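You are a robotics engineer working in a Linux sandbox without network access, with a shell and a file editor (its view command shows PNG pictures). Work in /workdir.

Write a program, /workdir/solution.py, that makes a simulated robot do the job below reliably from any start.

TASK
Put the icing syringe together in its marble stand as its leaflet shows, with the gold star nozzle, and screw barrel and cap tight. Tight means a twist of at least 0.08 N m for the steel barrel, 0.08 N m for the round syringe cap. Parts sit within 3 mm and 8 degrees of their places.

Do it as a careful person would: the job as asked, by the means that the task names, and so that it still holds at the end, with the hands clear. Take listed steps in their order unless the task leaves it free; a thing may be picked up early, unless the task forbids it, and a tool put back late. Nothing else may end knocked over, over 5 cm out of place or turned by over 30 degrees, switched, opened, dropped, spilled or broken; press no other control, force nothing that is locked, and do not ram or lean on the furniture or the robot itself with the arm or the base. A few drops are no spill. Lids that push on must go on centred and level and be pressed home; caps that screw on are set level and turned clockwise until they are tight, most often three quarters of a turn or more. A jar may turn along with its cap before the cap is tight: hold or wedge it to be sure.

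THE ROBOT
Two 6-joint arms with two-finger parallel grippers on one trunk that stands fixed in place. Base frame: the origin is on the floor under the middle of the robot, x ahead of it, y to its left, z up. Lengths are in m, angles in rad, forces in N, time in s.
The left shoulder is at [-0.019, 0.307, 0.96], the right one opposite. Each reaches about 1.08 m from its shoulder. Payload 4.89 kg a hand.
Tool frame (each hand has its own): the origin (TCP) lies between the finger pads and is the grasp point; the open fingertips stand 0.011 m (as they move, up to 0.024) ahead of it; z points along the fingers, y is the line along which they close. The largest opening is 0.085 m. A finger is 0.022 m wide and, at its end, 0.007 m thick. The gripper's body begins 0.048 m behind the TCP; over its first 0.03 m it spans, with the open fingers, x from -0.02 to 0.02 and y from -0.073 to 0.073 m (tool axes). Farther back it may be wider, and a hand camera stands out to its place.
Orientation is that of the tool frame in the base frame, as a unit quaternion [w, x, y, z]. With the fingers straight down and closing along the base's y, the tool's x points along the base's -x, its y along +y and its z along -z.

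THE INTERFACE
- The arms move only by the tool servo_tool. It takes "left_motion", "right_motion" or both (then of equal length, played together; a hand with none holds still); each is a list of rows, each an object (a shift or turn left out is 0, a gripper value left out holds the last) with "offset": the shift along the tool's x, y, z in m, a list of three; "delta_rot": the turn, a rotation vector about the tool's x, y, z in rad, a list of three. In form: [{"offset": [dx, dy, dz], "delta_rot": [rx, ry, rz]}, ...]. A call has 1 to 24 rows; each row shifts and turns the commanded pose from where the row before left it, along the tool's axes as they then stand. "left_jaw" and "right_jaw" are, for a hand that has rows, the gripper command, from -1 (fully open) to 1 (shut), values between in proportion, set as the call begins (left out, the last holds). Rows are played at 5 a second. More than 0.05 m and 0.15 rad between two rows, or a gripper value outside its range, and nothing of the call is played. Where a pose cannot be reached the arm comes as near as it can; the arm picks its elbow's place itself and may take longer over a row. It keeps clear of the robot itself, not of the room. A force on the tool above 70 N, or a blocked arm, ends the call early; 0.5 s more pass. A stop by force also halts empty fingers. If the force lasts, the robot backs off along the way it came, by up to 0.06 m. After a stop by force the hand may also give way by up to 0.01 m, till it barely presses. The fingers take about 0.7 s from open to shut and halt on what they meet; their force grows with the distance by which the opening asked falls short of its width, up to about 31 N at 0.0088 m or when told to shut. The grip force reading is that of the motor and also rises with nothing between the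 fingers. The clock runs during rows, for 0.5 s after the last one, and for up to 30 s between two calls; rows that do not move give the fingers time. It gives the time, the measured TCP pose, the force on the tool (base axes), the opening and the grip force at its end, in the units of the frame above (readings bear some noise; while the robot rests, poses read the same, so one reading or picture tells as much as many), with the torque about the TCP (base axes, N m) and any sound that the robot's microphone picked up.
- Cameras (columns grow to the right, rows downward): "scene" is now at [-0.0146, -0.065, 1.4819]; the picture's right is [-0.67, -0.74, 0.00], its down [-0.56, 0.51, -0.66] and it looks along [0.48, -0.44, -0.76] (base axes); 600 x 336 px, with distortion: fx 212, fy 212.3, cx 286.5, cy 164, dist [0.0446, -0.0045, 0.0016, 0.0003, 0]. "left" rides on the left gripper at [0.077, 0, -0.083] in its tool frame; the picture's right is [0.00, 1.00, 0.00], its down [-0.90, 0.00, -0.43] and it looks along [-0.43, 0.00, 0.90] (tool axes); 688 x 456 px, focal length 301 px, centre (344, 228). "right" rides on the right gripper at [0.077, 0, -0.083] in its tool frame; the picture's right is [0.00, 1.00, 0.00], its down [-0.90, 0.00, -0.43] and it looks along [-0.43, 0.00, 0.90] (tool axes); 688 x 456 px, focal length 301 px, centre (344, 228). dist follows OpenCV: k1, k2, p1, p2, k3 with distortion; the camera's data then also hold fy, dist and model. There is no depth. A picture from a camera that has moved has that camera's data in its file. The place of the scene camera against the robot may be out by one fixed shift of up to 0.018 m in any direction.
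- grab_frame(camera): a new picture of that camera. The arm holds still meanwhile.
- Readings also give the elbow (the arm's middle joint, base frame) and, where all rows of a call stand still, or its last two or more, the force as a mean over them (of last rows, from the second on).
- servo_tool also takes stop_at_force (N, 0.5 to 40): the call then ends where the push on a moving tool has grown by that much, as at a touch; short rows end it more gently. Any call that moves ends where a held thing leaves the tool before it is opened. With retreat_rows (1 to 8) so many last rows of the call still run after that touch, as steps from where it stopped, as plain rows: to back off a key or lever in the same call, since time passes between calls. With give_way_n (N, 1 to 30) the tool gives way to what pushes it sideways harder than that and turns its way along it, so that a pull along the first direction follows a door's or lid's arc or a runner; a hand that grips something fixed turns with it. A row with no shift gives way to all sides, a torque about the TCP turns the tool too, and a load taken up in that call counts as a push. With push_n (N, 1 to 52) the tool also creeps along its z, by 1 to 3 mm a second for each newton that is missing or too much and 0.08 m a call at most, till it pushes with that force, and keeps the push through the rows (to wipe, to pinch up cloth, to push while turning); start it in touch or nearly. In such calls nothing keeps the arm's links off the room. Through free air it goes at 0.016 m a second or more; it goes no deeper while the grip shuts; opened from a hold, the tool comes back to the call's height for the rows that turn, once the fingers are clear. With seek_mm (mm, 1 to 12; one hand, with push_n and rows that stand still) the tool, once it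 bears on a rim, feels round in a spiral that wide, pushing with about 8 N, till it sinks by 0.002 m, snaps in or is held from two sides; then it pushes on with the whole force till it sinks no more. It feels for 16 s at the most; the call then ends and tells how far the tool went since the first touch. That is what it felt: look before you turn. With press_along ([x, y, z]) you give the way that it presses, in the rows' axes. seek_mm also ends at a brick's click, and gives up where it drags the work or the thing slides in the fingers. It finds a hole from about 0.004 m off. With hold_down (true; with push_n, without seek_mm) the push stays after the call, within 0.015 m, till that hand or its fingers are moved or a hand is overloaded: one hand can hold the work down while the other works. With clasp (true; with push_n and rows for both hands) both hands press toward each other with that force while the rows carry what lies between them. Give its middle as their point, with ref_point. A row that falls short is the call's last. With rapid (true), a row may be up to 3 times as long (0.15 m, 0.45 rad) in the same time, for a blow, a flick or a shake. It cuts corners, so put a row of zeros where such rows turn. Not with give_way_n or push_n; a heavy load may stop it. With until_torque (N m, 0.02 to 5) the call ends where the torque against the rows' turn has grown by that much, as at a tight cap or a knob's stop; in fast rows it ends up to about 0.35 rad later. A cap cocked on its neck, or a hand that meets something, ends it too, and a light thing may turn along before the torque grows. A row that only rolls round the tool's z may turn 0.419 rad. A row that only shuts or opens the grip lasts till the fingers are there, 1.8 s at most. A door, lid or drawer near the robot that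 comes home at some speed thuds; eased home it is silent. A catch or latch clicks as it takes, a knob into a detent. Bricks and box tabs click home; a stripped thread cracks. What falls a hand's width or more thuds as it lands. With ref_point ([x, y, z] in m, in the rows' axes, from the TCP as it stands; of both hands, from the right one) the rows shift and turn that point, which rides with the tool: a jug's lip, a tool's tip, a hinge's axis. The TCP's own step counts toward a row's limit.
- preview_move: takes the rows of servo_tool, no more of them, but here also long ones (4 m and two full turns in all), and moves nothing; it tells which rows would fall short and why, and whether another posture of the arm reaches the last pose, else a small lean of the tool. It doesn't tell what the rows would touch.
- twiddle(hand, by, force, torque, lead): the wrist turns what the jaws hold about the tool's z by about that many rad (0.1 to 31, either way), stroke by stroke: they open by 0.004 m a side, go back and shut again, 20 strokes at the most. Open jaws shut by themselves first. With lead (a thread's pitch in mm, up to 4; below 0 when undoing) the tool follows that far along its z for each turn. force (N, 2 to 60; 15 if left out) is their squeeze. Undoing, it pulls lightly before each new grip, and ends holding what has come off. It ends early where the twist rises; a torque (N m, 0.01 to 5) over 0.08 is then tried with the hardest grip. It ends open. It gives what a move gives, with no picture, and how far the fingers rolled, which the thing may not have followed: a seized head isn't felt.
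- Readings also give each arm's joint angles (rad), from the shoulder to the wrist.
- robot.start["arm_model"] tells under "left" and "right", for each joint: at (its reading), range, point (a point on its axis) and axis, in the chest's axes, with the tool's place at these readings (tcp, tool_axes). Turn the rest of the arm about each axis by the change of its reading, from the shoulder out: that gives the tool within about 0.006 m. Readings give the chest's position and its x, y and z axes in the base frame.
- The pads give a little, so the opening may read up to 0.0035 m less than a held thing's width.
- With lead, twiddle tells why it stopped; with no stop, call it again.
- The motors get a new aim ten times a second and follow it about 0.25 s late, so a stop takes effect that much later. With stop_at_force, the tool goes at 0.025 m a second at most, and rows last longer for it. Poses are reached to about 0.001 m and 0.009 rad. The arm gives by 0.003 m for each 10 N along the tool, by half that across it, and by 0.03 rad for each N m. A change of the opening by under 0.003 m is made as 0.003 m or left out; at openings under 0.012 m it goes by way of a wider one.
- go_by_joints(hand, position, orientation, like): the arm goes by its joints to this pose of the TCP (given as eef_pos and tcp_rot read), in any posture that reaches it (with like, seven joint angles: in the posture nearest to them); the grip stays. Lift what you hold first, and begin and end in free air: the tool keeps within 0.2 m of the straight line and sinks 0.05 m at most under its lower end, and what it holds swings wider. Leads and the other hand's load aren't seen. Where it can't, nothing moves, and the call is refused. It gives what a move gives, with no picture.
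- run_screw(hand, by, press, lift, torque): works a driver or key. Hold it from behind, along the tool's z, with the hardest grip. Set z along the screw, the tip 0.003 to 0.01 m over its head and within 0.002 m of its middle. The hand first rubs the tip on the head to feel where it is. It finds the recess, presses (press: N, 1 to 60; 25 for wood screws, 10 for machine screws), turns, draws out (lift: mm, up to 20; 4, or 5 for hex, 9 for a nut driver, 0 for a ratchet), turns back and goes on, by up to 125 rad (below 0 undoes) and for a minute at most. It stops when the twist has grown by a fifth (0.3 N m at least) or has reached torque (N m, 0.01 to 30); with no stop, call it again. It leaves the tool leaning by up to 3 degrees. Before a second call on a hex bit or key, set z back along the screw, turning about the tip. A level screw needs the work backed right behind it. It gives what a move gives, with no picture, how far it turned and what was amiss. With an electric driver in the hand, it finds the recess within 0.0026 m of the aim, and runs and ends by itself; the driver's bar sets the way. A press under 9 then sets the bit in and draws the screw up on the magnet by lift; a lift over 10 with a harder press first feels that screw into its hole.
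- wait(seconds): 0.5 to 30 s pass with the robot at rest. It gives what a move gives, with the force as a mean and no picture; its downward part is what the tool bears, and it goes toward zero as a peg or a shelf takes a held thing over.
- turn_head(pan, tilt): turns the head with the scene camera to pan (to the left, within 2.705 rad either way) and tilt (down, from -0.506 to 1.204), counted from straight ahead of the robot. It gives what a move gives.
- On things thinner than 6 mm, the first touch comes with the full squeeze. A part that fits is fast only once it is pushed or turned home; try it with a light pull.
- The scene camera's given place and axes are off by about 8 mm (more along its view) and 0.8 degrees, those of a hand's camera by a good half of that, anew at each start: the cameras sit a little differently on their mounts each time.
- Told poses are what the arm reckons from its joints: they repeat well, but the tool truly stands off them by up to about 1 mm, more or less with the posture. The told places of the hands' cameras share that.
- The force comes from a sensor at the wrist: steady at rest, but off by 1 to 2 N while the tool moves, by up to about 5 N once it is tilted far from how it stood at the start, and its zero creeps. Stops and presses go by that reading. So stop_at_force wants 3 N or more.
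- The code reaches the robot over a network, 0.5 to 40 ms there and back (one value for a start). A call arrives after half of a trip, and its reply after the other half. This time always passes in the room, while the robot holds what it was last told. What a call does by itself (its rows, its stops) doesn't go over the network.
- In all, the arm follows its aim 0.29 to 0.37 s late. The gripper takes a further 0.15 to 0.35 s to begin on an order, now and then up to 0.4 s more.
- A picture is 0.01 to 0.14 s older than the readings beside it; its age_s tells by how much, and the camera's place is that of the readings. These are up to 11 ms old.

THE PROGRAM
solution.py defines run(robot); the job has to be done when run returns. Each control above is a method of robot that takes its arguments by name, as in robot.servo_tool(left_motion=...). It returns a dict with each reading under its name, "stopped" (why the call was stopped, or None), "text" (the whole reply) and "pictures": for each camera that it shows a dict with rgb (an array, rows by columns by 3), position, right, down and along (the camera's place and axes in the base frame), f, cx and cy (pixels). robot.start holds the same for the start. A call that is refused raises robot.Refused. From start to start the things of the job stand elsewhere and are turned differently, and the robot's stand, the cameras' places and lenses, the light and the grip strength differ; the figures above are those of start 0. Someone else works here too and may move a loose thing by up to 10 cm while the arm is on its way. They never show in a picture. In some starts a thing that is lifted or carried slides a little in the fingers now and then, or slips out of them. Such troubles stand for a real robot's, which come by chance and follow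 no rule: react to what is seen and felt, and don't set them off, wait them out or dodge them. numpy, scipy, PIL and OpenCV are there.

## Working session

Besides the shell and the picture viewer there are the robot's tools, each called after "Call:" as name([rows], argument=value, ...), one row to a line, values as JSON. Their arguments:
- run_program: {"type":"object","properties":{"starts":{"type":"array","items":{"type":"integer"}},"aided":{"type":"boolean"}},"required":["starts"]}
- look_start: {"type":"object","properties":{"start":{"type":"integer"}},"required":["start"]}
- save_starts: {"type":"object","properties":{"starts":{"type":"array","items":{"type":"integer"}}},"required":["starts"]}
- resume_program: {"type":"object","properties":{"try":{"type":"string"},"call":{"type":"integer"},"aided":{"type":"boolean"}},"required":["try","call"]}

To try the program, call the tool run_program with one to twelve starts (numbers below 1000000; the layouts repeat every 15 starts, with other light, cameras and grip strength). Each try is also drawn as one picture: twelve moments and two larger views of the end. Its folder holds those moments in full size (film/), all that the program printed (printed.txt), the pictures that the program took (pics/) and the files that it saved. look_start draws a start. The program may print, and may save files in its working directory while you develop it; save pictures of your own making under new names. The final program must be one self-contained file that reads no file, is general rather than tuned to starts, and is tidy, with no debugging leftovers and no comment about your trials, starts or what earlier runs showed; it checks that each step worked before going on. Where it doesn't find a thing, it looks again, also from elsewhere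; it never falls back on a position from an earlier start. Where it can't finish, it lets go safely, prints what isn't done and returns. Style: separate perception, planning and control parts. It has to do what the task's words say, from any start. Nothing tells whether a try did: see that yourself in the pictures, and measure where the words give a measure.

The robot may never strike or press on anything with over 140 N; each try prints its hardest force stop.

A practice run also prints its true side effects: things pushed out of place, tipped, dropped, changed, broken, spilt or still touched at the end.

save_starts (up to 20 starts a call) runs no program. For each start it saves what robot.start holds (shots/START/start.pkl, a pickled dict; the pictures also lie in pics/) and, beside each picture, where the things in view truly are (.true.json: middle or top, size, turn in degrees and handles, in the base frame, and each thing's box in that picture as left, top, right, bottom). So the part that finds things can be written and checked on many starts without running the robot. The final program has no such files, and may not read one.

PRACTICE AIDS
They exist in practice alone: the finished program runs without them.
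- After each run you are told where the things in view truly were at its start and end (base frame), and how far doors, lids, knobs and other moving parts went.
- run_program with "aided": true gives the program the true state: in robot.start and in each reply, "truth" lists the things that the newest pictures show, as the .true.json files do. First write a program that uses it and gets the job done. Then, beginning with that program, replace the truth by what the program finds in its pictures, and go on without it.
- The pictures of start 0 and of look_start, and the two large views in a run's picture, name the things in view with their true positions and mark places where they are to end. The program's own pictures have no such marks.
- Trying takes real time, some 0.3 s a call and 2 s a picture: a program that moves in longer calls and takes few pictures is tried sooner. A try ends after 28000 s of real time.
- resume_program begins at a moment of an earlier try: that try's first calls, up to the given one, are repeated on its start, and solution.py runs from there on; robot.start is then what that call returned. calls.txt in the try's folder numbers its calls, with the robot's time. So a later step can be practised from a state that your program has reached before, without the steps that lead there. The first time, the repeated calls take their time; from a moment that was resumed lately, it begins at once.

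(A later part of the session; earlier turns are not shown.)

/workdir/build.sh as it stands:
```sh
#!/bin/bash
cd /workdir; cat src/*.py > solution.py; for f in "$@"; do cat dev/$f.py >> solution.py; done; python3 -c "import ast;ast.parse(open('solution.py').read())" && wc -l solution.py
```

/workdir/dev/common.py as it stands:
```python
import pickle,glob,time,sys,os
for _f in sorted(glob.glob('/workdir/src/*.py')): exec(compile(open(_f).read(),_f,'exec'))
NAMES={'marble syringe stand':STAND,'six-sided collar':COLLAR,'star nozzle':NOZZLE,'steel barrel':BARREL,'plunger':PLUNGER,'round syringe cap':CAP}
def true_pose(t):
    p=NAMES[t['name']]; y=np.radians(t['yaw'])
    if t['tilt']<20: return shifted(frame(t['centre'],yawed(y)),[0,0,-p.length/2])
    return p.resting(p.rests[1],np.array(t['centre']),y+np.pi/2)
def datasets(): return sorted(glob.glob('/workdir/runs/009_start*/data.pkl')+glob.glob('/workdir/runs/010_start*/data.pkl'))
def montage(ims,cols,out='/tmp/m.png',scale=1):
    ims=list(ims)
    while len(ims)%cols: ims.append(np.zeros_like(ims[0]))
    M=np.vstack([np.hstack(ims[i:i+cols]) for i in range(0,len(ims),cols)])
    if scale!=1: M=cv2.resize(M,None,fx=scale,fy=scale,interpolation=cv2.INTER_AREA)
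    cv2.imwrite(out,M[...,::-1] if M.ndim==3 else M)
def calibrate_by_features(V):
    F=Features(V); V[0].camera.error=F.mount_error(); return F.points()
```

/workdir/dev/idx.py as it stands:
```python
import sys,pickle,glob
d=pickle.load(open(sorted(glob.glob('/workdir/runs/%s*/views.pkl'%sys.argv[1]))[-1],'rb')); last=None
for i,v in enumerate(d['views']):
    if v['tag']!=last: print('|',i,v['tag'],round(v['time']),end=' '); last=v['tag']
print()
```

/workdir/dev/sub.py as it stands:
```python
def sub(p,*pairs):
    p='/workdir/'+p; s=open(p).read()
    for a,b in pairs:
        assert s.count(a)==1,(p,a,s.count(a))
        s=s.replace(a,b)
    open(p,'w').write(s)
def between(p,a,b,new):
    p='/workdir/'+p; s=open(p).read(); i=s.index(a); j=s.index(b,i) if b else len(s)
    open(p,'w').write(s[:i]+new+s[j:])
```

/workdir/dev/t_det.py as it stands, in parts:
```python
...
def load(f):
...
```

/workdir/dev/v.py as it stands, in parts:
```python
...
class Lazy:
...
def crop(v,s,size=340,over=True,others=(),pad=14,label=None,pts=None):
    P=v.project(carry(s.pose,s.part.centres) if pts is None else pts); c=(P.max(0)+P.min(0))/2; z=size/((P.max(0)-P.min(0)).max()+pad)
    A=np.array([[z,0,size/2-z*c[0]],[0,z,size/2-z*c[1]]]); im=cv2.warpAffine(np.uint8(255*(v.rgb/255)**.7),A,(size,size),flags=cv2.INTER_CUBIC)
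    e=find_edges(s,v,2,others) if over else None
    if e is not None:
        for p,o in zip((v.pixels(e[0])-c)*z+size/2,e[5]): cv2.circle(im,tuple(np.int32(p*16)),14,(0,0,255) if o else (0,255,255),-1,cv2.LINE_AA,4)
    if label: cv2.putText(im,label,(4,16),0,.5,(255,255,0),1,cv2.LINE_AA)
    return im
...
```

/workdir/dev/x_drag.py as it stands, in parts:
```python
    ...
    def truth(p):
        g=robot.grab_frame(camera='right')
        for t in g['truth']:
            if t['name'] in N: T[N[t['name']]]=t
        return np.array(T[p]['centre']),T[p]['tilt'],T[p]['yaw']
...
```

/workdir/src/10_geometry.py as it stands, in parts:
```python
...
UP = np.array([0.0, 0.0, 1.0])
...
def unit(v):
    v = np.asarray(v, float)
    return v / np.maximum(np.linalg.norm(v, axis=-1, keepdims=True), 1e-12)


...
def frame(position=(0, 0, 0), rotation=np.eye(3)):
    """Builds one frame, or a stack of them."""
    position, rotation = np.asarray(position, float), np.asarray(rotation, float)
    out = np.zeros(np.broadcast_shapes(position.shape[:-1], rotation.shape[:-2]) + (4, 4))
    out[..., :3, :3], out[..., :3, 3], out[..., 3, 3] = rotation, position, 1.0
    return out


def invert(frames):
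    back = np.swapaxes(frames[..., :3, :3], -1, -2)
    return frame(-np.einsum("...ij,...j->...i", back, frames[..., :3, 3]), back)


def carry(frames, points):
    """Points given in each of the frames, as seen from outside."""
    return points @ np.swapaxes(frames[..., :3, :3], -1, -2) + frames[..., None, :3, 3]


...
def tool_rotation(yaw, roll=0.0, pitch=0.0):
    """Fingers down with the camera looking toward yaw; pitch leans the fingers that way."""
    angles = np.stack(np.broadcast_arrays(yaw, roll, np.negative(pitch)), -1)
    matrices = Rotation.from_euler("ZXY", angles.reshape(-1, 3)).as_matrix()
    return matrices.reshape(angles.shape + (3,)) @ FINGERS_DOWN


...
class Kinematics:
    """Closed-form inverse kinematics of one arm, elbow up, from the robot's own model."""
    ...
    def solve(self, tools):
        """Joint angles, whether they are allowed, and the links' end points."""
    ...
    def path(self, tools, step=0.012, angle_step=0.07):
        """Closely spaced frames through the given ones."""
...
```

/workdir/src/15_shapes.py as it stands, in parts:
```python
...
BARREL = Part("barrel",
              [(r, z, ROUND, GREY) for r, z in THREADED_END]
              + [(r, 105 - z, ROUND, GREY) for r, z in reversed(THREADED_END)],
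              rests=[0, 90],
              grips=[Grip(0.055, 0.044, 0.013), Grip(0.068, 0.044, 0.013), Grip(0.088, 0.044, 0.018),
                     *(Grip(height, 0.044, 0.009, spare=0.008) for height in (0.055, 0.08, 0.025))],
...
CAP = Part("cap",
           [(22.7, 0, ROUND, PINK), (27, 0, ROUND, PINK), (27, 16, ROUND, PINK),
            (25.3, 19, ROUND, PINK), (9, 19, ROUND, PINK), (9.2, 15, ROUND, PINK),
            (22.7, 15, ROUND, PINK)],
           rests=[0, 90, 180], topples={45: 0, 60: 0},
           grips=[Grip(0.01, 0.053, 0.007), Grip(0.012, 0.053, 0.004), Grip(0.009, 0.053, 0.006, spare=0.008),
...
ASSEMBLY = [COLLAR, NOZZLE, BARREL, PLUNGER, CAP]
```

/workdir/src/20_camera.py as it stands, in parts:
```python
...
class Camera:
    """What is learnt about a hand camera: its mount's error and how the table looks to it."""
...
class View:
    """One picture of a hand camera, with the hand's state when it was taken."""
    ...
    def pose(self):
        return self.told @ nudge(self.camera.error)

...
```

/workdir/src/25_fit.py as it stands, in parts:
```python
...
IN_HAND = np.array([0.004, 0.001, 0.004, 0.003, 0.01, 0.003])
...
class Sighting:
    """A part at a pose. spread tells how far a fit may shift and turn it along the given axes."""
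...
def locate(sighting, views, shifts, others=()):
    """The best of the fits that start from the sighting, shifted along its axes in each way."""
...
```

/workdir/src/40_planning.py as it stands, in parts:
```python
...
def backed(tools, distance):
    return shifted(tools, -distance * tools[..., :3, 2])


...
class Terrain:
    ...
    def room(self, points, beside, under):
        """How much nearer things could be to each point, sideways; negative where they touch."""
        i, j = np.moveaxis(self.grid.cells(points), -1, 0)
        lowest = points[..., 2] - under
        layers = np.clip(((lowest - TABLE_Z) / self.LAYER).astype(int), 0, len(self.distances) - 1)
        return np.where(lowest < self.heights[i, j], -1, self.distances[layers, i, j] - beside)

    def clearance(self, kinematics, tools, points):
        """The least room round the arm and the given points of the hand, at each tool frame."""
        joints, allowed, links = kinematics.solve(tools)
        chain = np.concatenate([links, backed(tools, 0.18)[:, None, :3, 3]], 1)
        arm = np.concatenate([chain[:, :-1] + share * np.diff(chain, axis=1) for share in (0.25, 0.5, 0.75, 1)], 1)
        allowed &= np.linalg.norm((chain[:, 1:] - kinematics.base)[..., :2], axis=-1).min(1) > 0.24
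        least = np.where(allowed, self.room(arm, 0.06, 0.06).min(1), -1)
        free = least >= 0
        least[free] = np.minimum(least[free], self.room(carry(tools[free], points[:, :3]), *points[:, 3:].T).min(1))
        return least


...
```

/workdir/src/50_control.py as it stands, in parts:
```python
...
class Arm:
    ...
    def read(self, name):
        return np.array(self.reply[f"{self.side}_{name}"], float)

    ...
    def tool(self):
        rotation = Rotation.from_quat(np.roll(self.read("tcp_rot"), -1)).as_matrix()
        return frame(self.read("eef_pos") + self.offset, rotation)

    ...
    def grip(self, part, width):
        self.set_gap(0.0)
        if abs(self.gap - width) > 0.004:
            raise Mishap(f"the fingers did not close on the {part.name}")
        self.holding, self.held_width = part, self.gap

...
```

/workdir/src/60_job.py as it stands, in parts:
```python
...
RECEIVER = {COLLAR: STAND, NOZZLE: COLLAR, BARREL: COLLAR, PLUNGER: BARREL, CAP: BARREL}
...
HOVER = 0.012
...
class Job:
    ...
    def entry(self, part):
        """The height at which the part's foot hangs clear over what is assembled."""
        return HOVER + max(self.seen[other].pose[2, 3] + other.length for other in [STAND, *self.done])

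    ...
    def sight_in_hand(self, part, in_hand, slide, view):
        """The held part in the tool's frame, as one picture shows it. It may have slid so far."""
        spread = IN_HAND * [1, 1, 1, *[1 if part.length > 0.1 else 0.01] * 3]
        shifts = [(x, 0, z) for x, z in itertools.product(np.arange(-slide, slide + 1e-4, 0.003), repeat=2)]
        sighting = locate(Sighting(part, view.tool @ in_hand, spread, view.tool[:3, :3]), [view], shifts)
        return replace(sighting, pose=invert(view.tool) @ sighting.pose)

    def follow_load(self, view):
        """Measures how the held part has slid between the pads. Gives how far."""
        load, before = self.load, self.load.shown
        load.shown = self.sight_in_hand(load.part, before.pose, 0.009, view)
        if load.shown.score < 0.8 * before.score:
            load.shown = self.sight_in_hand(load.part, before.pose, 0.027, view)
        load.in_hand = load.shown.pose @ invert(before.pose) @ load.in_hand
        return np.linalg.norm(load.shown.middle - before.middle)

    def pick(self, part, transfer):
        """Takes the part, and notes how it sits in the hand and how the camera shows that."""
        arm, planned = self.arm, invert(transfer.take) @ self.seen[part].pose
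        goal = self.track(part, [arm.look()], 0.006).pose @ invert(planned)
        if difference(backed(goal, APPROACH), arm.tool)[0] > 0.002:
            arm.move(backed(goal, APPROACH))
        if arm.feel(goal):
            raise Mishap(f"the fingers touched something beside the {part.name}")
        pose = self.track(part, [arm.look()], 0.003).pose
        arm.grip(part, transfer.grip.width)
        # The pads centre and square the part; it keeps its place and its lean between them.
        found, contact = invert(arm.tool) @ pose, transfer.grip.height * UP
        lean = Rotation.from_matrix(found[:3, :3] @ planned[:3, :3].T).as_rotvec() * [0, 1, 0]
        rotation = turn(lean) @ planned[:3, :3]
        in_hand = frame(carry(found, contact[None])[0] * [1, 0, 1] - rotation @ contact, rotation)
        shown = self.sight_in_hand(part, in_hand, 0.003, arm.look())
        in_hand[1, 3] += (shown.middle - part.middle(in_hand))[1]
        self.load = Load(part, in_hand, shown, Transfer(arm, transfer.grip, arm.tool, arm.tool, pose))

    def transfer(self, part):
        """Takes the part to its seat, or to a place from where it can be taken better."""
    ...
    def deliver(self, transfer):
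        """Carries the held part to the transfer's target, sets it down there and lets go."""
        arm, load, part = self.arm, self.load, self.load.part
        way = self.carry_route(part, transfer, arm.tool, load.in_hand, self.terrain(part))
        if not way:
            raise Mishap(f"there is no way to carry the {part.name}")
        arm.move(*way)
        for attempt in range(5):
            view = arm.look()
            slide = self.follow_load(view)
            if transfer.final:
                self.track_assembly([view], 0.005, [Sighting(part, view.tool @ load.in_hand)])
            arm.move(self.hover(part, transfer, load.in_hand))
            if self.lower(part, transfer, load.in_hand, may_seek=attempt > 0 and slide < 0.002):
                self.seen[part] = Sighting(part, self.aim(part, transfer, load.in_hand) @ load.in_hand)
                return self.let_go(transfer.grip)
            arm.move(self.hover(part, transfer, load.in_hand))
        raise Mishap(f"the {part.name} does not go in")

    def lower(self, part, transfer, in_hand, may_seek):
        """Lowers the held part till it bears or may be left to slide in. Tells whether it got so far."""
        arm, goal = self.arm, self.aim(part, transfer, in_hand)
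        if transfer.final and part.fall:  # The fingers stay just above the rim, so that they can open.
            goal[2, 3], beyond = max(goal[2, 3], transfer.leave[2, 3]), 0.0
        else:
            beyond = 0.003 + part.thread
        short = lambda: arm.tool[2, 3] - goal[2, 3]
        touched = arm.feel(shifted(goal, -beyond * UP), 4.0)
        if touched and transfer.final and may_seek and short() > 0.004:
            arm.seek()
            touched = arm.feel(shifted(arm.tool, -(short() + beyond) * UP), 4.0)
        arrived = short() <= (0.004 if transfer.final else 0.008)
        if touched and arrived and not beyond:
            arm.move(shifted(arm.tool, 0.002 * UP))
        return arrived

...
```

```bash
cd /workdir && awk '$1>=305 && $1<=327' runs/020_start51/log.txt | cut -c1-230; echo; awk '$1>=471 && $1<=560' runs/020_start51/log.txt | grep -vE "^ *[0-9.]+ assembly" | cut -c1-200; awk '$1>=471 && $1<=560' runs/020_start51/log.txt | grep assembly | head -2 | cut -c1-220; python3 dev/v.py 020_start51 66 67 68 71 -o -s .8
```

```text
 305.2 TRANSFER barrel right g0 final [-9.3, -0.0, -15.0] [28.0, -0.0, 75.0]
 305.2 track barrel pick bar 0.66 [0.3, 0.7, -0.1] at [685.3, -73.3]
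 309.5   servo 18 stop_  tcp [690.9, -74.0, 769.6] F [0.4, -0.7, 1.3] tw 0.018 q6 0.43 g 60.5 
 309.5 track barrel pick bar 0.65 [0.2, 1.0, -0.1] at [685.2, -73.0]
 311.9 grip barrel g 43.7 F [0.5, -0.8, 1.2] tw 0.015
 311.9 inhand barrel 0.65 d [0.3, -0.0, -0.6] rot [0.0, 0.3, -0.1] true [0.0, -0.9, -0.1]
 319.1 inhand barrel 0.83 d [0.8, -0.1, 0.4] rot [0.0, 0.2, -0.1] true [0.0, -1.5, 0.5]
 319.1 assembly transfer bar | and 0.25 [-0.8, -0.0, -0.0] | lar 0.50 [-0.7, 0.4, -0.0] | zle None [-1.0, 0.1, 0.5]
 323.4   servo 10 stop_  tcp [776.0, 28.1, 844.7] F [0.3, -0.5, 1.3] tw -0.025 q6 -0.02 g 43.7 
 323.4 lower True foot-target [-0.2, 0.5, 0.5] F [0.3, -0.5, 1.3]
 325.9 MISHAP in transfer barrel a move was stopped: stopped in row 2 (right hand): the arm was blocked (forearm on something outside); the commanded pose is now the measured one TRUE [0.784, 0.031, 0.837] 0

 471.1 TRANSFER plunger right g0 final [5.6, -0.0, 15.0] [-2.4, -0.0, 15.0]
 471.1 track plunger pick plu 0.81 [-0.3, 0.6, 0.0] at [901.7, -176.4]
 475.4   servo 18 stop_  tcp [900.2, -176.8, 878.7] F [-0.9, 0.2, 1.5] tw 0.010 q6 -0.00 g 31.9 
 475.4 track plunger pick plu 0.74 [0.0, 0.8, 0.0] at [902.0, -176.2]
 477.1 grip plunger g 16.0 F [-0.6, 0.1, 1.8] tw 0.018
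 477.1 inhand plunger 0.71 d [0.2, 0.0, -0.3] rot [-0.0, -0.1, -0.0] true [0.2, -1.5, -0.1]
 482.1 inhand plunger 0.72 d [2.4, 0.1, -5.3] rot [-0.0, -0.9, 0.0] true [0.1, -1.1, 0.0]
 489.3   servo 24 stop_  tcp [785.2, 31.9, 937.6] F [-0.7, 0.0, 0.5] tw 0.005 q6 0.46 g 15.5 
 490.7   servo 4 stop_ stop tcp [786.6, 31.8, 929.8] F [-0.6, 0.0, 1.9] tw -0.017 q6 0.46 g 15.5 
 490.7 lower False foot-target [-1.0, -0.1, 4.6] F [-0.6, 0.0, 1.9]
 492.3 inhand plunger 0.75 d [0.6, -0.4, -1.5] rot [0.0, -0.4, -0.0] true [-2.7, -1.2, 4.9]
 499.5   servo 24 stop_  tcp [788.7, 32.3, 936.7] F [-2.3, -0.5, 0.8] tw 0.005 q6 0.46 g 15.5 
 500.8   servo 4 stop_ stop tcp [788.1, 32.4, 929.8] F [-1.3, -0.1, 2.3] tw -0.008 q6 0.46 g 15.5 
 518.1   servo 3 push_+seek_+press  tcp [788.4, 32.4, 928.9] F [-3.1, 0.8, 9.8] tw -0.025 q6 0.47 g 15.5 
 519.2   servo 3 stop_ stop tcp [788.6, 31.9, 929.1] F [-0.3, 0.5, 2.0] tw -0.007 q6 0.46 g 15.5 
 519.2 lower False foot-target [0.6, 0.5, 5.2] F [-0.3, 0.5, 2.0]
 520.9 inhand plunger 0.77 d [2.2, -0.0, -0.3] rot [0.1, -0.3, -0.0] true [-1.6, -0.6, 5.8]
 528.0   servo 24 stop_  tcp [790.4, 32.2, 936.7] F [-1.7, 0.3, 1.0] tw 0.002 q6 0.46 g 15.5 
 529.4   servo 4 stop_ stop tcp [790.7, 32.5, 929.4] F [-2.3, -0.4, 1.8] tw 0.017 q6 0.46 g 15.5 
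 529.4 lower False foot-target [-0.6, 0.5, 5.3] F [-2.3, -0.4, 1.8]
 531.0 inhand plunger 0.80 d [0.4, 0.2, -0.3] rot [0.1, 0.1, -0.0] true [-4.0, -1.3, 5.8]
 538.3   servo 24 stop_  tcp [791.0, 32.2, 936.2] F [-1.4, -0.4, 0.8] tw 0.009 q6 0.46 g 15.5 
 539.6   servo 4 stop_ stop tcp [790.6, 31.9, 929.1] F [-2.3, 0.5, 1.3] tw -0.009 q6 0.46 g 15.5 
 556.9   servo 3 push_+seek_+press  tcp [791.3, 31.4, 928.6] F [-3.2, 0.5, 9.8] tw -0.006 q6 0.47 g 15.5 
 558.0   servo 2 stop_ stop tcp [791.7, 31.2, 928.8] F [-0.6, 0.7, 2.2] tw -0.003 q6 0.46 g 15.5 
 558.0 lower False foot-target [1.3, -0.3, 4.9] F [-0.6, 0.7, 2.2]
 559.6 inhand plunger 0.77 d [2.0, -0.1, -2.5] rot [-0.1, 0.7, 0.0] true [-3.2, -1.0, 5.4]
 482.1 assembly transfer plu | and 0.91 [-0.9, 0.4, -0.0] | lar 0.77 [-0.8, 0.8, -0.0] | zle None [-1.1, 0.5, 0.5] | rel 0.70 [0.0, 1.2, -0.2]
 492.3 assembly transfer plu | and 0.88 [-0.7, 0.1, -0.0] | lar 0.78 [-1.6, 0.5, -0.0] | zle None [-0.9, 0.3, 0.5] | rel 0.66 [-0.8, 1.0, -0.2]
```

View /tmp/m.png

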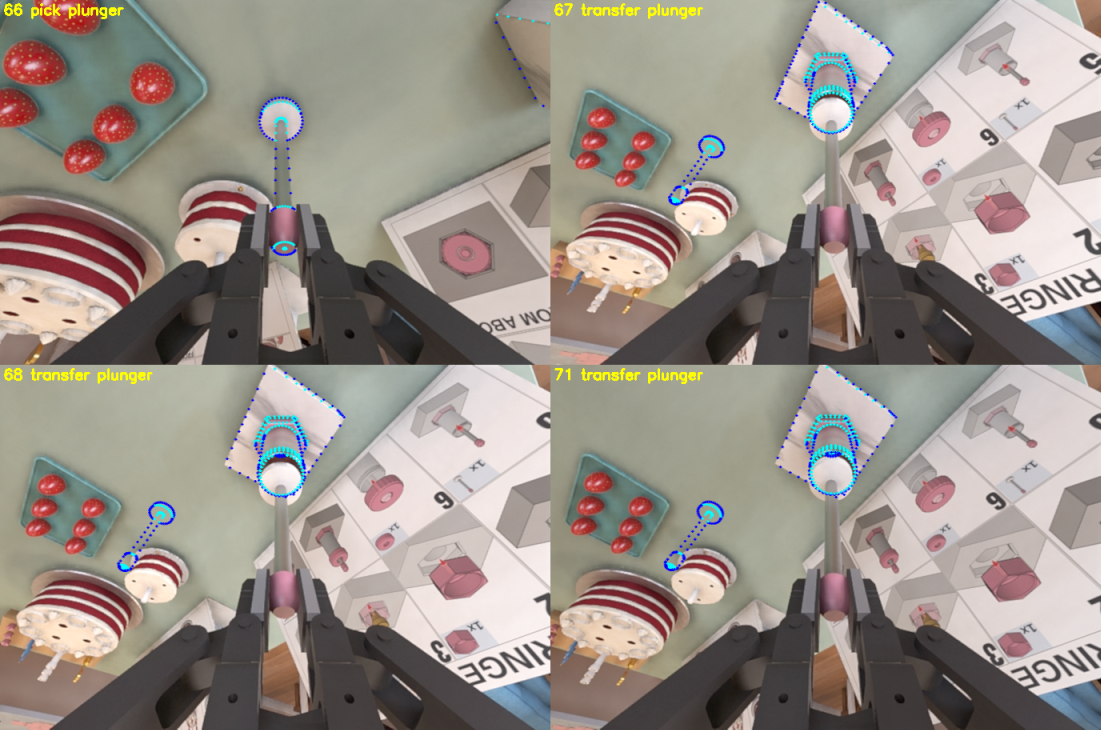

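```bash
cd /workdir && ls runs/020_start51/film | tr '\n' ' '; grep -n -B3 -A1 "blocked" runs/020_start51/calls.txt | cut -c1-260; cat > /tmp/t.py <<'EOF'
__name__='x'
exec(open('dev/v.py').read())
L=Lazy('020_start51'); K=Kinematics(L.d['start'],'right'); T=frame([.776,.0281,.8447],tool_rotation(*np.radians([28,0,75])))
for d in(0,.035,.07):
    j,a,l=K.solve(backed(T,d)); print(j.round(2),a,l.round(3).tolist())
print(K.base)
EOF
python3 /tmp/t.py; cat runs/020_start51/film/*.json 2>/dev/null | head -c 300
```

```text
00_0s.png 01_27s.png 02_66s.png 03_96s.png 04_143s.png 05_184s.png 06_233s.png 07_305s.png 08_401s.png 09_528s.png 10_656s.png 11_789s.png [ 0.37  1.1   1.53  3.94  1.45 -0.03] True [[0.414, -0.285, 1.153], [0.593, -0.216, 0.811], [0.545, -0.091, 0.811], [0.57, -0.082, 0.907]]
[ 0.36  1.04  1.65  4.    1.44 -0.03] True [[0.404, -0.291, 1.174], [0.562, -0.232, 0.82], [0.515, -0.107, 0.82], [0.54, -0.098, 0.916]]
[ 0.35  0.99  1.77  4.07  1.44 -0.04] True [[0.394, -0.298, 1.193], [0.531, -0.248, 0.829], [0.485, -0.122, 0.829], [0.51, -0.113, 0.925]]
[ 0.06   -0.42    0.9599]
```

View /workdir/runs/020_start51/film.png

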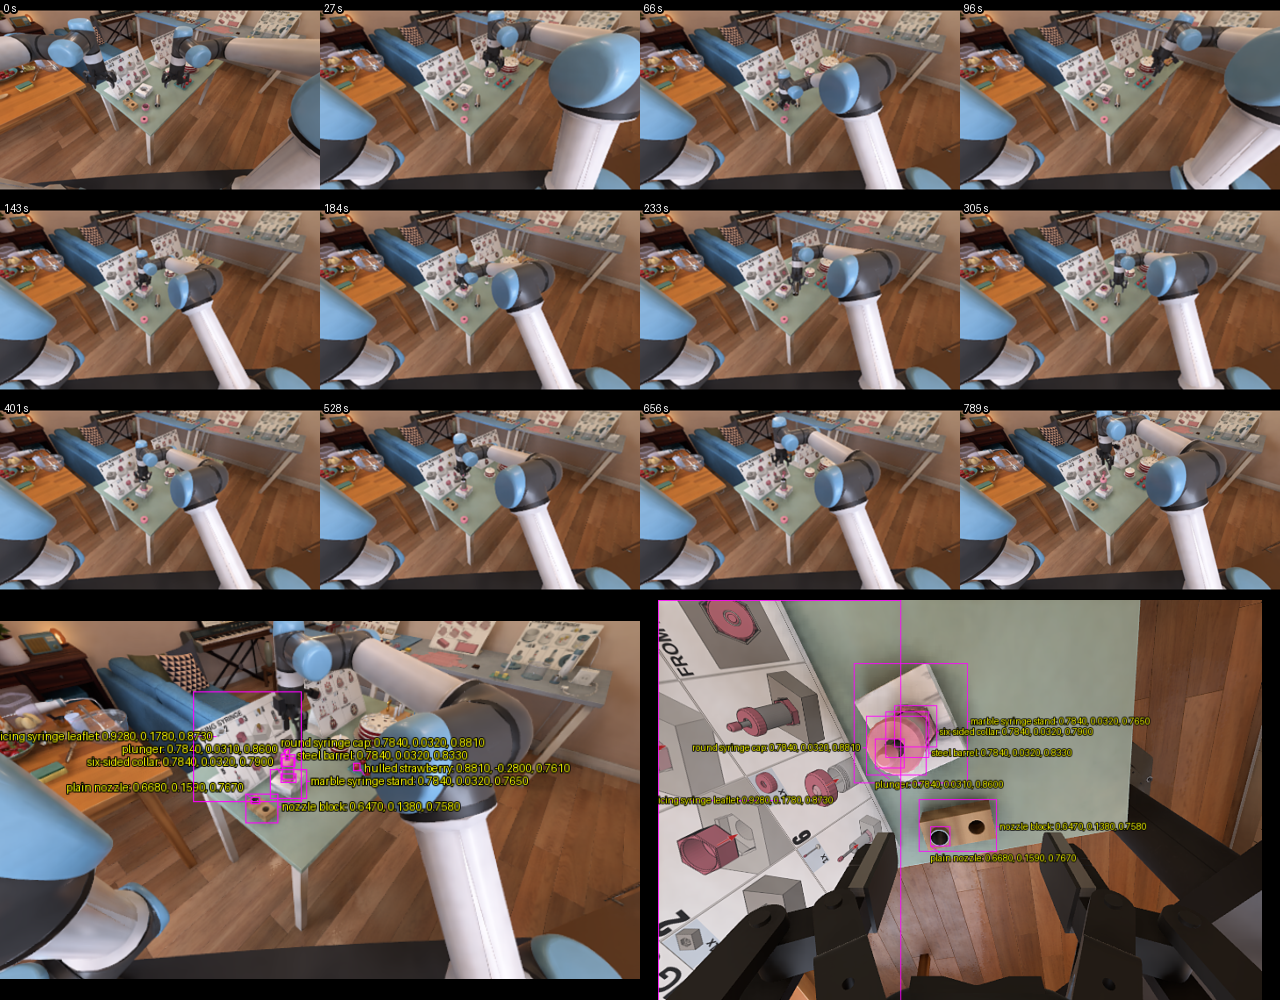

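```bash
cd /workdir && head -3 runs/020_start51/calls.txt | cut -c1-200; grep -nE " 3(19|2[0-9])\.[0-9]" runs/020_start51/calls.txt | cut -c1-200; cat > /tmp/t.py <<'EOF'
__name__='x'
exec(open('dev/v.py').read())
import re
d=Lazy('020_start51').d['start']; K=Kinematics(d,'right'); R=[]
for f in sorted(glob.glob('runs/0*/log.txt')):
    t=open(f).read().split('\n')
    for i,l in enumerate(t):
        m=re.search(r'TRANSFER (\w+) .*?(right|left) g\d (final|to t\d+) (\[.*?\]) (\[.*?\])',l)
        if m and m.group(2)=='right' and eval(m.group(5))[2]>55:
            nx=next((j for j in range(i,len(t)) if 'lower' in t[j] or 'MISHAP' in t[j]),None)
            if nx and 'lower' in t[nx]:
                k=max(j for j in range(i,nx) if 'tcp' in t[j]); p=np.array(eval(re.search(r'tcp (\[.*?\])',t[k]).group(1)))/1000
                l3=K.solve(frame(p,tool_rotation(*np.radians(eval(m.group(5))))))[2]; R.append((l3[2,2].round(3),f[5:-8],eval(m.group(5))[2],l3[1:3,:2].round(2).tolist()))
for r in sorted(R)[:10]: print(*r)
EOF
python3 /tmp/t.py
```

```text
1 3.1 s servo_tool
2 4.8 s servo_tool
3 6.4 s servo_tool
184:184 319.1 s servo_tool
185:185 319.1 s grab_frame
186:186 320.7 s servo_tool
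187:187 323.4 s servo_tool
188:188 325.0 s servo_tool
189:189 325.9 s servo_tool
190:190 327.3 s servo_tool
0.81 019_start47 75.0 [[0.51, -0.27], [0.47, -0.14]]
0.811 020_start51 75.0 [[0.59, -0.22], [0.55, -0.09]]
0.82 019_start47 90.0 [[0.56, -0.33], [0.53, -0.19]]
0.835 020_start53 75.0 [[0.55, -0.29], [0.51, -0.16]]
0.88 020_start54 60.0 [[0.61, -0.23], [0.57, -0.11]]
0.884 019_start46 60.0 [[0.65, -0.19], [0.6, -0.07]]
0.887 019_start50 60.0 [[0.35, -0.45], [0.36, -0.31]]
0.892 020_start49 60.0 [[0.62, -0.08], [0.55, 0.03]]
```

```bash
cd /workdir && cat > /tmp/e.py <<'EOF'
exec(open('dev/sub.py').read())
sub('src/40_planning.py',("self.room(arm, 0.06, 0.06)","self.room(arm, 0.06, 0.085)"))
sub('src/60_job.py',
("""        arrived = short() <= (0.004 if transfer.final else 0.008)
""","""        arrived = short() <= leeway
"""),
("""        if touched and transfer.final and may_seek and short() > 0.004:
""","""        if touched and transfer.final and may_seek and short() > leeway:
"""),
("""        short = lambda: arm.tool[2, 3] - goal[2, 3]
""","""        rim = self.entry(part) - HOVER if part is not CAP else self.seen[BARREL].pose[2, 3] + BARREL.length
        leeway = max(0.004, (rim - (goal @ in_hand)[2, 3]) / 2) if transfer.final else 0.008
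        short = lambda: arm.tool[2, 3] - goal[2, 3]
"""))
sub('src/60_job.py',
("""        rim = self.entry(part) - HOVER if part is not CAP else self.seen[BARREL].pose[2, 3] + BARREL.length
""","""        rim = self.seen[RECEIVER[part]].pose[2, 3] + RECEIVER[part].length
"""))
EOF
python3 /tmp/e.py; ./build.sh debug stress
cat > dev/mk_hand.py <<'EOF'
# collects (part, picture after grip, picture at hover, true shift, in_hand) from runs -> /tmp/hand.pkl
import sys; A=sys.argv[1:]; __name__='x'
exec(open('dev/v.py').read())
P={p.name:p for p in ASSEMBLY}; out=[]
for f in sorted(sum([glob.glob('runs/%s*/views.pkl'%a) for a in A],[])):
    L=Lazy(f)
    for i,v in enumerate(L.raw):
        if v['tag'].startswith('transfer') and L.raw[i-1]['tag'].startswith('pick'):
            p=P[v['tag'][9:]]; a,b=L[i-1],L[i]
            if p not in a.truth or p not in b.truth: continue
            loc=lambda w:carry(invert(w.tool),np.array([w.truth[p]['centre']]))[0]
            ih=invert(a.tool)@a.seen[p].pose
            out.append(dict(run=f[5:-10],i=i,part=p.name,a=L.raw[i-1],b=v,shift=loc(b)-loc(a),ih=ih,col=L.col[v['side']],seen=v['seen']))
pickle.dump(out,open('/tmp/hand.pkl','wb')); print(len(out))
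EOF
python3 dev/mk_hand.py 015 016 019 020
```

```text
1910 solution.py
124
```

```bash
cd /workdir && cat > dev/t_hand2.py <<'EOF'
import sys; A=sys.argv[1:]; __name__='x'
exec(open('dev/v.py').read())
P={p.name:p for p in ASSEMBLY}; D=pickle.load(open('/tmp/hand.pkl','rb'))
mk=lambda v,d:View(v['pic'],Camera(v['error'].copy(),d['col']),v['tool'],v['gap'])
def sight(part,ih,slide,view,spread):
    shifts=[(x,0,z) for x,z in itertools.product(np.arange(-slide,slide+1e-4,.003),repeat=2)]
    s=locate(Sighting(part,view.tool@ih,spread,view.tool[:3,:3]),[view],shifts); return replace(s,pose=invert(view.tool)@s.pose)
def cur(p,ih,a,b,rot=1):
    sp=IN_HAND*[1,1,1,*[rot if p.length>.1 else .01]*3]; s0=sight(p,ih,.003,a,sp); s1=sight(p,s0.pose,.009,b,sp)
    if s1.score<.8*s0.score: s1=sight(p,s0.pose,.027,b,sp)
    return s0,s1
V={'cur':cur,'norot':lambda *a:cur(*a,rot=.01)}
exec(open('/tmp/variants.py').read()) if os.path.exists('/tmp/variants.py') else 0
res={}
for d in D:
    p=P[d['part']]
    if A[1:] and p.name[-3:] not in A[1:]: continue
    a,b=mk(d['a'],d),mk(d['b'],d)
    for n in A[0].split(','):
        s0,s1=V[n](p,d['ih'],a,b); e=(s1.pose[:3,3]-s0.pose[:3,3]-d['shift'])*1000; w=b.tool[:3,:3]@e
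        res.setdefault((p.name,n),[]).append((np.linalg.norm(w[:2]),abs(w[2]),np.linalg.norm(d['shift'])*1000,d['run'],d['i'],e.round(1).tolist(),round(s0.score,2),round(s1.score,2)))
for k,r in sorted(res.items()):
    a=np.array([x[:3] for x in r]); print(k,len(r),'xy med %.1f p90 %.1f max %.1f | z med %.1f p90 %.1f max %.1f | slides>2.5: %d'%(*np.percentile(a[:,0],[50,90,100]),*np.percentile(a[:,1],[50,90,100]),(a[:,2]>2.5).sum()))
    for x in r:
        if x[0]>2.2 or x[1]>3: print('     ',x[3],x[4],'true %.1f'%x[2],'err',x[5],x[6],x[7])
EOF
rm -f /tmp/variants.py; (python3 dev/t_hand2.py cur,norot rel ger > /tmp/o1 &  python3 dev/t_hand2.py cur lar zle cap > /tmp/o2; wait); cat /tmp/o1 /tmp/o2
```

```text
('barrel', 'cur') 22 xy med 1.4 p90 2.5 max 8.3 | z med 0.4 p90 1.4 max 4.7 | slides>2.5: 2
      015_start33 41 true 1.3 err [0.1, 1.0, 2.2] 0.79 0.74
      016_start34 28 true 23.1 err [-0.0, -1.9, -9.4] 0.8 0.54
      016_start38 39 true 1.3 err [2.0, 2.1, -2.8] 0.66 0.73
      020_start53 66 true 1.3 err [-1.4, -1.5, 1.5] 0.75 0.67
('barrel', 'norot') 22 xy med 1.4 p90 3.0 max 8.8 | z med 0.5 p90 2.7 max 4.6 | slides>2.5: 2
      016_start32 27 true 1.4 err [-1.2, 0.5, -3.0] 0.56 0.59
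      016_start34 28 true 23.1 err [0.3, -1.9, -9.8] 0.79 0.53
      016_start42 28 true 1.0 err [0.5, 1.1, -2.0] 0.72 0.78
      019_start48 64 true 1.1 err [1.8, -0.2, -4.2] 0.56 0.57
('plunger', 'cur') 23 xy med 1.3 p90 4.1 max 12.2 | z med 1.0 p90 2.6 max 3.3 | slides>2.5: 0
      016_start38 48 true 1.8 err [-2.4, -1.4, 3.6] 0.66 0.69
      016_start44 51 true 2.5 err [1.7, 0.3, -3.3] 0.72 0.77
      019_start46 89 true 1.9 err [-2.5, 1.0, -3.7] 0.6 0.65
      020_start51 84 true 1.0 err [2.9, -0.6, -3.9] 0.71 0.69
      020_start54 93 true 1.8 err [-8.9, -0.7, -8.9] 0.23 0.3
('plunger', 'norot') 23 xy med 0.9 p90 2.8 max 3.6 | z med 0.4 p90 2.6 max 6.4 | slides>2.5: 0
      016_start38 48 true 1.8 err [-1.8, -1.5, 3.2] 0.62 0.68
      016_start40 37 true 2.2 err [-1.2, 0.3, 3.6] 0.75 0.64
      016_start44 51 true 2.5 err [1.7, 0.5, -3.0] 0.71 0.75
      020_start51 84 true 1.0 err [2.7, -0.5, -3.4] 0.68 0.6
      020_start53 75 true 0.8 err [1.0, 0.9, 6.9] 0.68 0.79
      020_start54 93 true 1.8 err [-2.7, 0.8, -1.6] 0.21 0.2
('cap', 'cur') 19 xy med 0.6 p90 1.3 max 1.4 | z med 0.4 p90 1.1 max 1.5 | slides>2.5: 0
('collar', 'cur') 30 xy med 0.8 p90 1.5 max 2.2 | z med 0.4 p90 1.1 max 1.8 | slides>2.5: 6
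      015_start31 27 true 6.0 err [2.2, -0.5, -1.8] 0.8 0.72
('star nozzle', 'cur') 30 xy med 1.1 p90 3.6 max 5.0 | z med 0.9 p90 4.2 max 6.6 | slides>2.5: 1
      015_start30 20 true 0.4 err [2.7, 0.2, -3.8] 0.8 0.84
      015_start31 33 true 0.8 err [2.7, 0.2, -5.8] 0.88 0.88
      015_start33 33 true 1.7 err [3.5, 0.6, -4.5] 0.51 0.54
      016_start42 20 true 3.2 err [3.7, 0.8, -6.5] 0.8 0.85
      019_start47 64 true 1.1 err [-1.9, 0.6, 4.7] 0.82 0.87
      019_start48 31 true 1.4 err [-1.7, -0.7, 4.3] 0.8 0.61
      020_start51 31 true 1.1 err [-3.7, 0.8, 5.3] 0.86 0.88
      020_start53 45 true 2.0 err [0.9, 1.7, -2.9] 0.56 0.65
```

```bash
cd /workdir && cat >> dev/t_hand2.py <<'EOF'
EOF
cat > /tmp/t.py <<'EOF'
import sys
src=open('dev/t_hand2.py').read(); src=src[:src.index('res={}')]; exec(src)
R=[]
for d in D[int(A[0])::2]:
    p=P[d['part']]; a,b=mk(d['a'],d),mk(d['b'],d); s0,s1=cur(p,d['ih'],a,b); cam=(invert(a.tool)@a.pose)[:3,3]
    g=lambda s,h:s.pose[:3,3]+h*s.pose[:3,2]; hs=np.linspace(0,p.length,3)
    ac=[]
    for h in hs:
        sl=g(s1,h)-g(s0,h); u=unit(g(s0,h)-cam); ac.append(np.linalg.norm(sl-u*(sl@u))*1000)
    R.append((p.name,np.linalg.norm(d['shift'])*1000,*ac,np.linalg.norm(s1.middle-s0.middle)*1000,d['run'],d['i']))
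pickle.dump(R,open('/tmp/r%s.pkl'%A[0],'wb'))
EOF
python3 /tmp/t.py 0 & python3 /tmp/t.py 1; wait; python3 - <<'EOF'
import pickle,numpy as np
R=pickle.load(open('/tmp/r0.pkl','rb'))+pickle.load(open('/tmp/r1.pkl','rb'))
for n in sorted({r[0] for r in R}):
    a=np.array([r[2:6] for r in R if r[0]==n and r[1]<=2.5]); print(n,len(a),'across foot/mid/top,total: med',np.median(a,0).round(1),'p90',np.percentile(a,90,0).round(1),'max',a.max(0).round(1))
    for r in R:
        if r[0]==n and (r[1]>2.5 or r[3]>1.3): print('    true %.1f  across %.1f %.1f %.1f total %.1f'%r[1:6],r[6:])
EOF
```

```text
barrel 20 across foot/mid/top,total: med [0.8 0.6 0.8 0.9] p90 [1.  1.  1.1 2.3] max [1.3 1.3 1.9 3.6]
    true 2.9  across 0.9 0.6 0.4 total 0.9 ('015_start31', 41)
    true 23.1  across 7.2 0.8 4.9 total 15.0 ('016_start34', 28)
    true 1.4  across 0.8 1.3 1.1 total 2.5 ('016_start32', 27)
cap 19 across foot/mid/top,total: med [0.3 0.3 0.3 0.4] p90 [0.5 0.5 0.5 0.8] max [0.6 0.7 0.7 1. ]
collar 24 across foot/mid/top,total: med [0.3 0.3 0.3 0.5] p90 [0.6 0.6 0.6 0.8] max [0.8 0.8 0.8 1.6]
    true 6.0  across 3.2 3.4 3.5 total 4.2 ('015_start31', 27)
    true 4.8  across 2.9 3.1 3.2 total 3.9 ('015_start33', 14)
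    true 9.3  across 5.6 6.1 6.5 total 9.6 ('016_start38', 25)
    true 3.0  across 0.9 1.1 1.3 total 3.5 ('019_start45', 25)
    true 9.8  across 5.1 5.5 5.9 total 8.2 ('016_start32', 14)
    true 4.3  across 2.7 2.9 3.1 total 4.6 ('020_start52', 14)
plunger 23 across foot/mid/top,total: med [0.7 0.6 0.3 2.1] p90 [3.1 2.7 1.5 5. ] max [13.8 13.7 10.4 14. ]
    true 1.9  across 2.5 2.5 2.4 total 2.5 ('015_start33', 50)
    true 2.5  across 3.1 2.7 1.4 total 4.5 ('016_start44', 51)
    true 1.8  across 13.8 13.7 10.4 total 14.0 ('020_start54', 93)
    true 1.8  across 3.9 2.7 1.5 total 6.1 ('016_start38', 48)
    true 1.9  across 3.1 2.6 0.8 total 3.4 ('019_start46', 89)
    true 1.0  across 2.5 2.2 1.0 total 5.1 ('020_start51', 84)
star nozzle 29 across foot/mid/top,total: med [0.5 0.4 0.5 1. ] p90 [0.9 0.9 1.  4.6] max [1.1 1.1 1.3 6.6]
    true 3.2  across 1.7 1.4 1.0 total 5.2 ('016_start42', 20)
```

```bash
cd /workdir && cat > /tmp/t.py <<'EOF'
import sys
src=open('dev/t_hand2.py').read(); src=src[:src.index('res={}')]; exec(src)
ims=[]
for run,i in(('016_start34',28),('020_start54',93),('019_start46',89),('020_start51',67)):
    d=next(d for d in D if d['run']==run and d['i']==i); p=P[d['part']]; a,b=mk(d['a'],d),mk(d['b'],d); s0,s1=cur(p,d['ih'],a,b)
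    print(run,d['shift'].round(4),(s1.middle-s0.middle).round(4),b.gap)
    ims+=[crop(v,Sighting(p,v.tool@s.pose),330,pad=70,label='%.2f'%s.score) for v,s in((a,s0),(b,s1))]
montage(ims,4)
EOF
python3 /tmp/t.py; awk '$1>=0' runs/020_start54/log.txt | grep -E "plunger|plu" | grep -vE "assembly|identify" | cut -c1-170 | sed -n 4,24p
```

```text
016_start34 [-0.0103  0.0013  0.0206] [-0.0102 -0.0005  0.011 ] 0.0413
020_start54 [-0.0002  0.0008 -0.0015] [-0.0092  0.0002 -0.0106] 0.0097
019_start46 [ 0.0013 -0.0012  0.0006] [-0.0011 -0.0002 -0.0032] 0.0096
020_start51 [ 0.      0.0004 -0.0002] [0.0003 0.0003 0.0004] 0.0155
 512.6 grip plunger g 16.0 F [1.0, -0.8, -0.8] tw 0.015
 512.6 inhand plunger 0.66 d [0.1, 0.0, -0.1] rot [0.1, -0.3, -0.0] true [0.1, -0.6, -0.0]
 518.2 FORCED DROP plunger u 0.56 [748.4, -143.7, 960.8]
 518.2 MISHAP in transfer plunger forced drop of the plunger TRUE [0.741, -0.25, 0.754] 95
 547.6 inseat plunger 8 0.05 off [-0.2, -0.7, 1.3] tilt 0.00 err [91.8, 197.6, 107.3] 95
 572.2 TRANSFER plunger right g3 final [-96.1, 0.0, -5.0] [40.0, 0.0, 90.0]
 572.2 track plunger pick plu 0.60 [-1.7, -1.7, -0.5] at [739.3, -251.7]
 576.4 track plunger pick plu 0.60 [-1.4, 1.2, -0.5] at [739.6, -248.8]
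 578.1 grip plunger g 15.6 F [0.9, -0.4, 0.2] tw 0.031
 578.1 inhand plunger 0.63 d [-2.2, -0.7, 3.4] rot [0.0, -0.1, -0.1] true [-1.0, 0.4, -0.6]
 586.0 MISHAP in transfer plunger the plunger slipped out of the fingers TRUE [0.605, -0.096, 0.763] 86
 610.6 inseat plunger 8 0.13 off [1.0, -0.8, 1.0] tilt 0.00 err [229.0, 43.6, 98.0] 86
 637.9 TRANSFER plunger right g1 to t0 [-27.7, 0.0, 35.0] [-30.0, 0.0, -60.0]
 637.9 track plunger pick plu 0.50 [-1.3, -0.6, -9.5] at [603.7, -96.6]
 643.2 track plunger pick plu 0.33 [-1.1, -0.8, -9.5] at [603.9, -96.8]
 644.9 grip plunger g 9.7 F [-0.5, -0.6, -1.4] tw 0.007
 644.9 inhand plunger 0.23 d [-3.6, -0.2, -4.8] rot [-0.0, -0.1, -0.0] true [-6.0, -0.9, -7.4]
 652.2 inhand plunger 0.30 d [-9.1, 0.1, -10.8] rot [0.0, 0.2, 0.0] true [-2.5, 0.1, -4.2]
 664.1 TRANSFER plunger right g0 final [0.0, 0.0, 15.0] [-5.0, 0.0, 15.0]
 664.1 MISHAP in pick plunger the plunger is no longer where it was TRUE [0.649, -0.216, 0.809] 0
 693.4 inseat plunger 8 0.18 off [-2.9, -0.8, 0.1] tilt 0.00 err [181.2, 163.5, 51.1] 0
```

View /tmp/m.png

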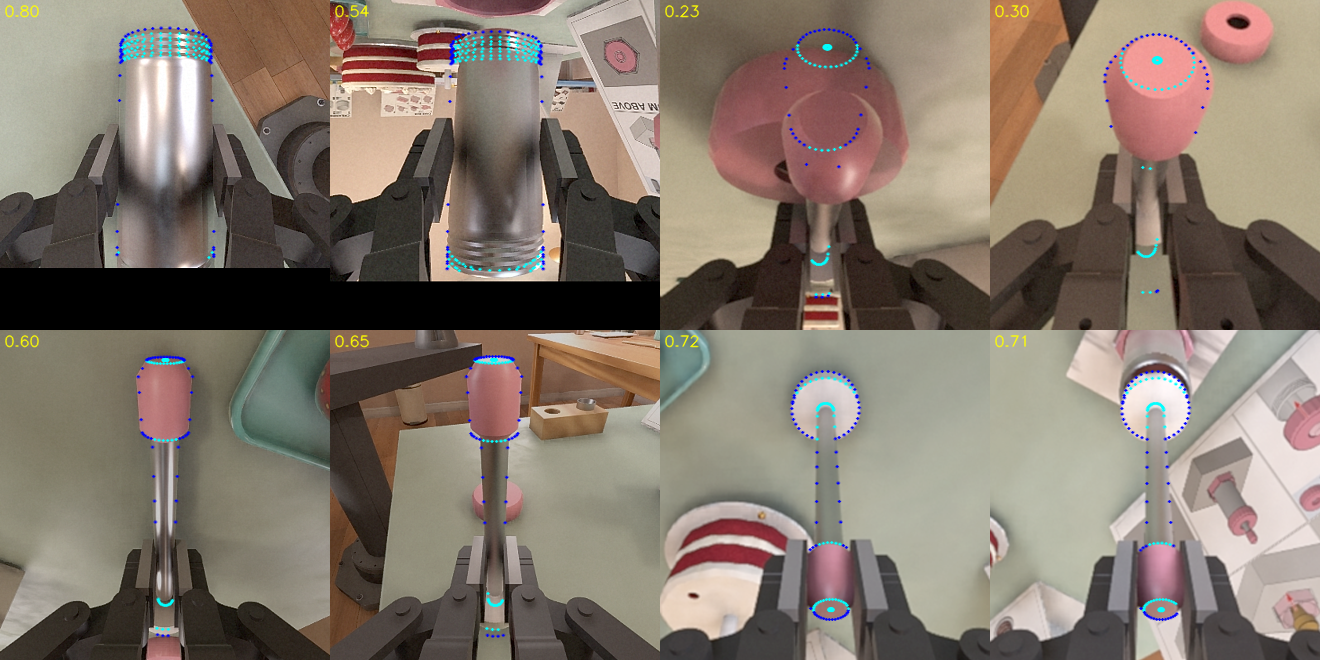

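```bash
cd /workdir && cat > /tmp/e.py <<'EOF'
exec(open('dev/sub.py').read())
between('src/60_job.py',"    def follow_load(","    def pick(",'''    def follow_load(self, view, grip, trusting):
        """Measures how the held part has slid between the pads. Gives how far.

        One picture tells little about the distance, so unless it is trusted, a small shift along
        the line of sight does not count.
        """
        load, before = self.load, self.load.shown
        shown = self.sight_in_hand(load.part, before.pose, 0.009, view)
        if shown.score < 0.8 * before.score:
            shown = self.sight_in_hand(load.part, before.pose, 0.027, view)
        old, new = (carry(sighting.pose, grip.height * UP[None])[0] for sighting in (before, shown))
        slide, across = np.linalg.norm([new - old, np.cross(new - old, unit(old - self.arm.mount[:3, 3]))], axis=1)
        if trusting or slide > 0.008 or across > 0.0016:
            load.in_hand, load.shown = shown.pose @ invert(before.pose) @ load.in_hand, shown
        return slide

''')
sub('src/60_job.py',("self.follow_load(view)","self.follow_load(view, transfer.grip, trusting=attempt > 0)"))
EOF
python3 /tmp/e.py; ./build.sh debug stress; python3 dev/idx.py 020_start49 | cut -c500-1200; grep -E "identify [0-9]|closer" runs/020_start49/log.txt | tail -3 | cut -c1-150;  python3 dev/v.py 020_start49 -1 -4 -6 -7 -o -s .8
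```

```text
1917 solution.py

 867.3 identify 6 | ger 0.68 t95 [-0.2, -1.0, -0.5] T95 | cap 0.90 t0 [0.1, -1.3, 0.5] T0
 909.6 identify 6 | ger 0.66 t95 [0.2, -1.3, -0.5] T95 | cap 0.92 t0 [0.1, -1.6, 0.5] T0
 950.9 identify 6 | ger 0.67 t95 [0.3, -1.0, -0.5] T95 | cap 0.91 t0 [0.1, -1.5, 0.5] T0
```

View /tmp/m.png

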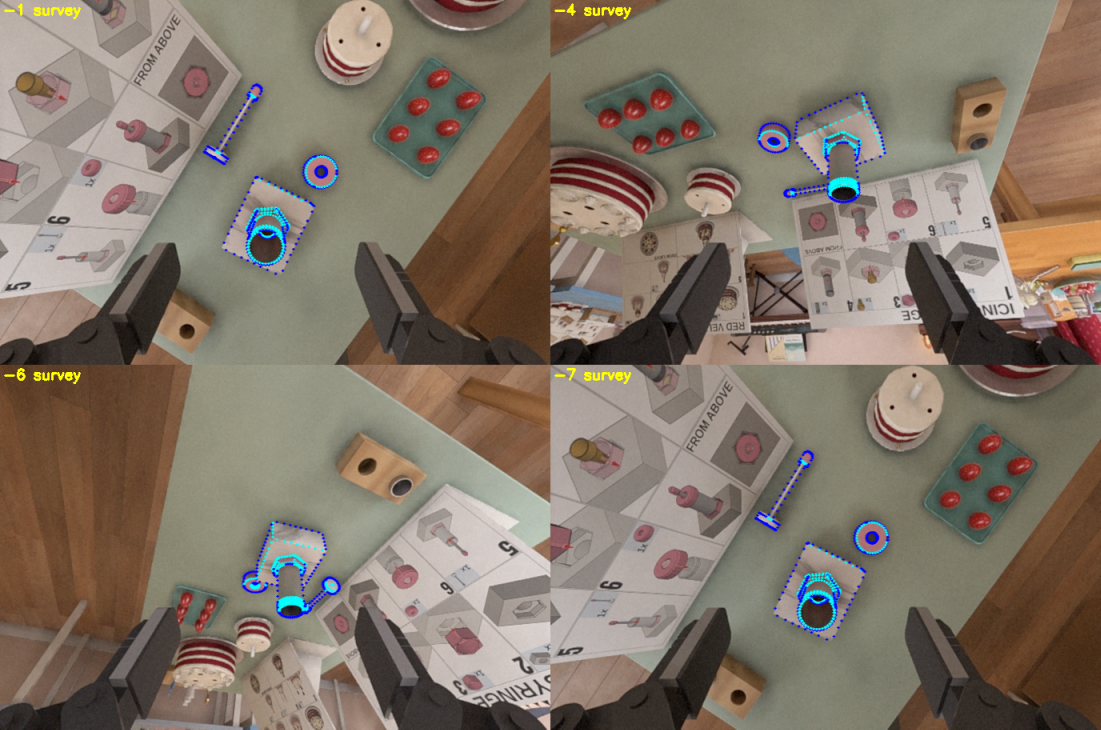

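```bash
cd /workdir && sed -n 40,70p dev/t_rest.py; python3 dev/idx.py 020_start49 | tr '|' '\n' | tail -4
```

```text
    L=Lazy(run); V=L[first:first+n]; S=L[first+n].seen; k=next(i for i,v in enumerate(L.raw) if v['tag'].startswith('pick'))
    grid=Grid.around(np.mean([s.middle[:2] for s in L[k].seen.values()],0),1.3,.005); vol=Volume(V,grid)
    return grid,clutter_heights(vol,list(S.values()),Features(V).points()),table_area(vol)[0],S,[NS(kinematics=Kinematics(L.d['start'],a),side=a) for a in('right','left')],L
def topdown(T,ter,b,m,h=80,size=480):
    im=cv2.applyColorMap(np.uint8(np.clip((T.heights-TABLE_Z)/.15,0,1)**.5*255),cv2.COLORMAP_VIRIDIS)[...,::-1].copy(); im[~b&(T.heights<=TABLE_Z)]=(90,90,90)
    im[T.heights>ter.heights]=(255,80,80); i,j=T.grid.cells(m); return cv2.resize(im[i-h:i+h,j-h:j+h][::-1,::-1],(size,size),interpolation=0)
 58 screw barrel 371 
 59 inspect barrel 453 
 61 pick plunger 468 
 64 survey  490 
```

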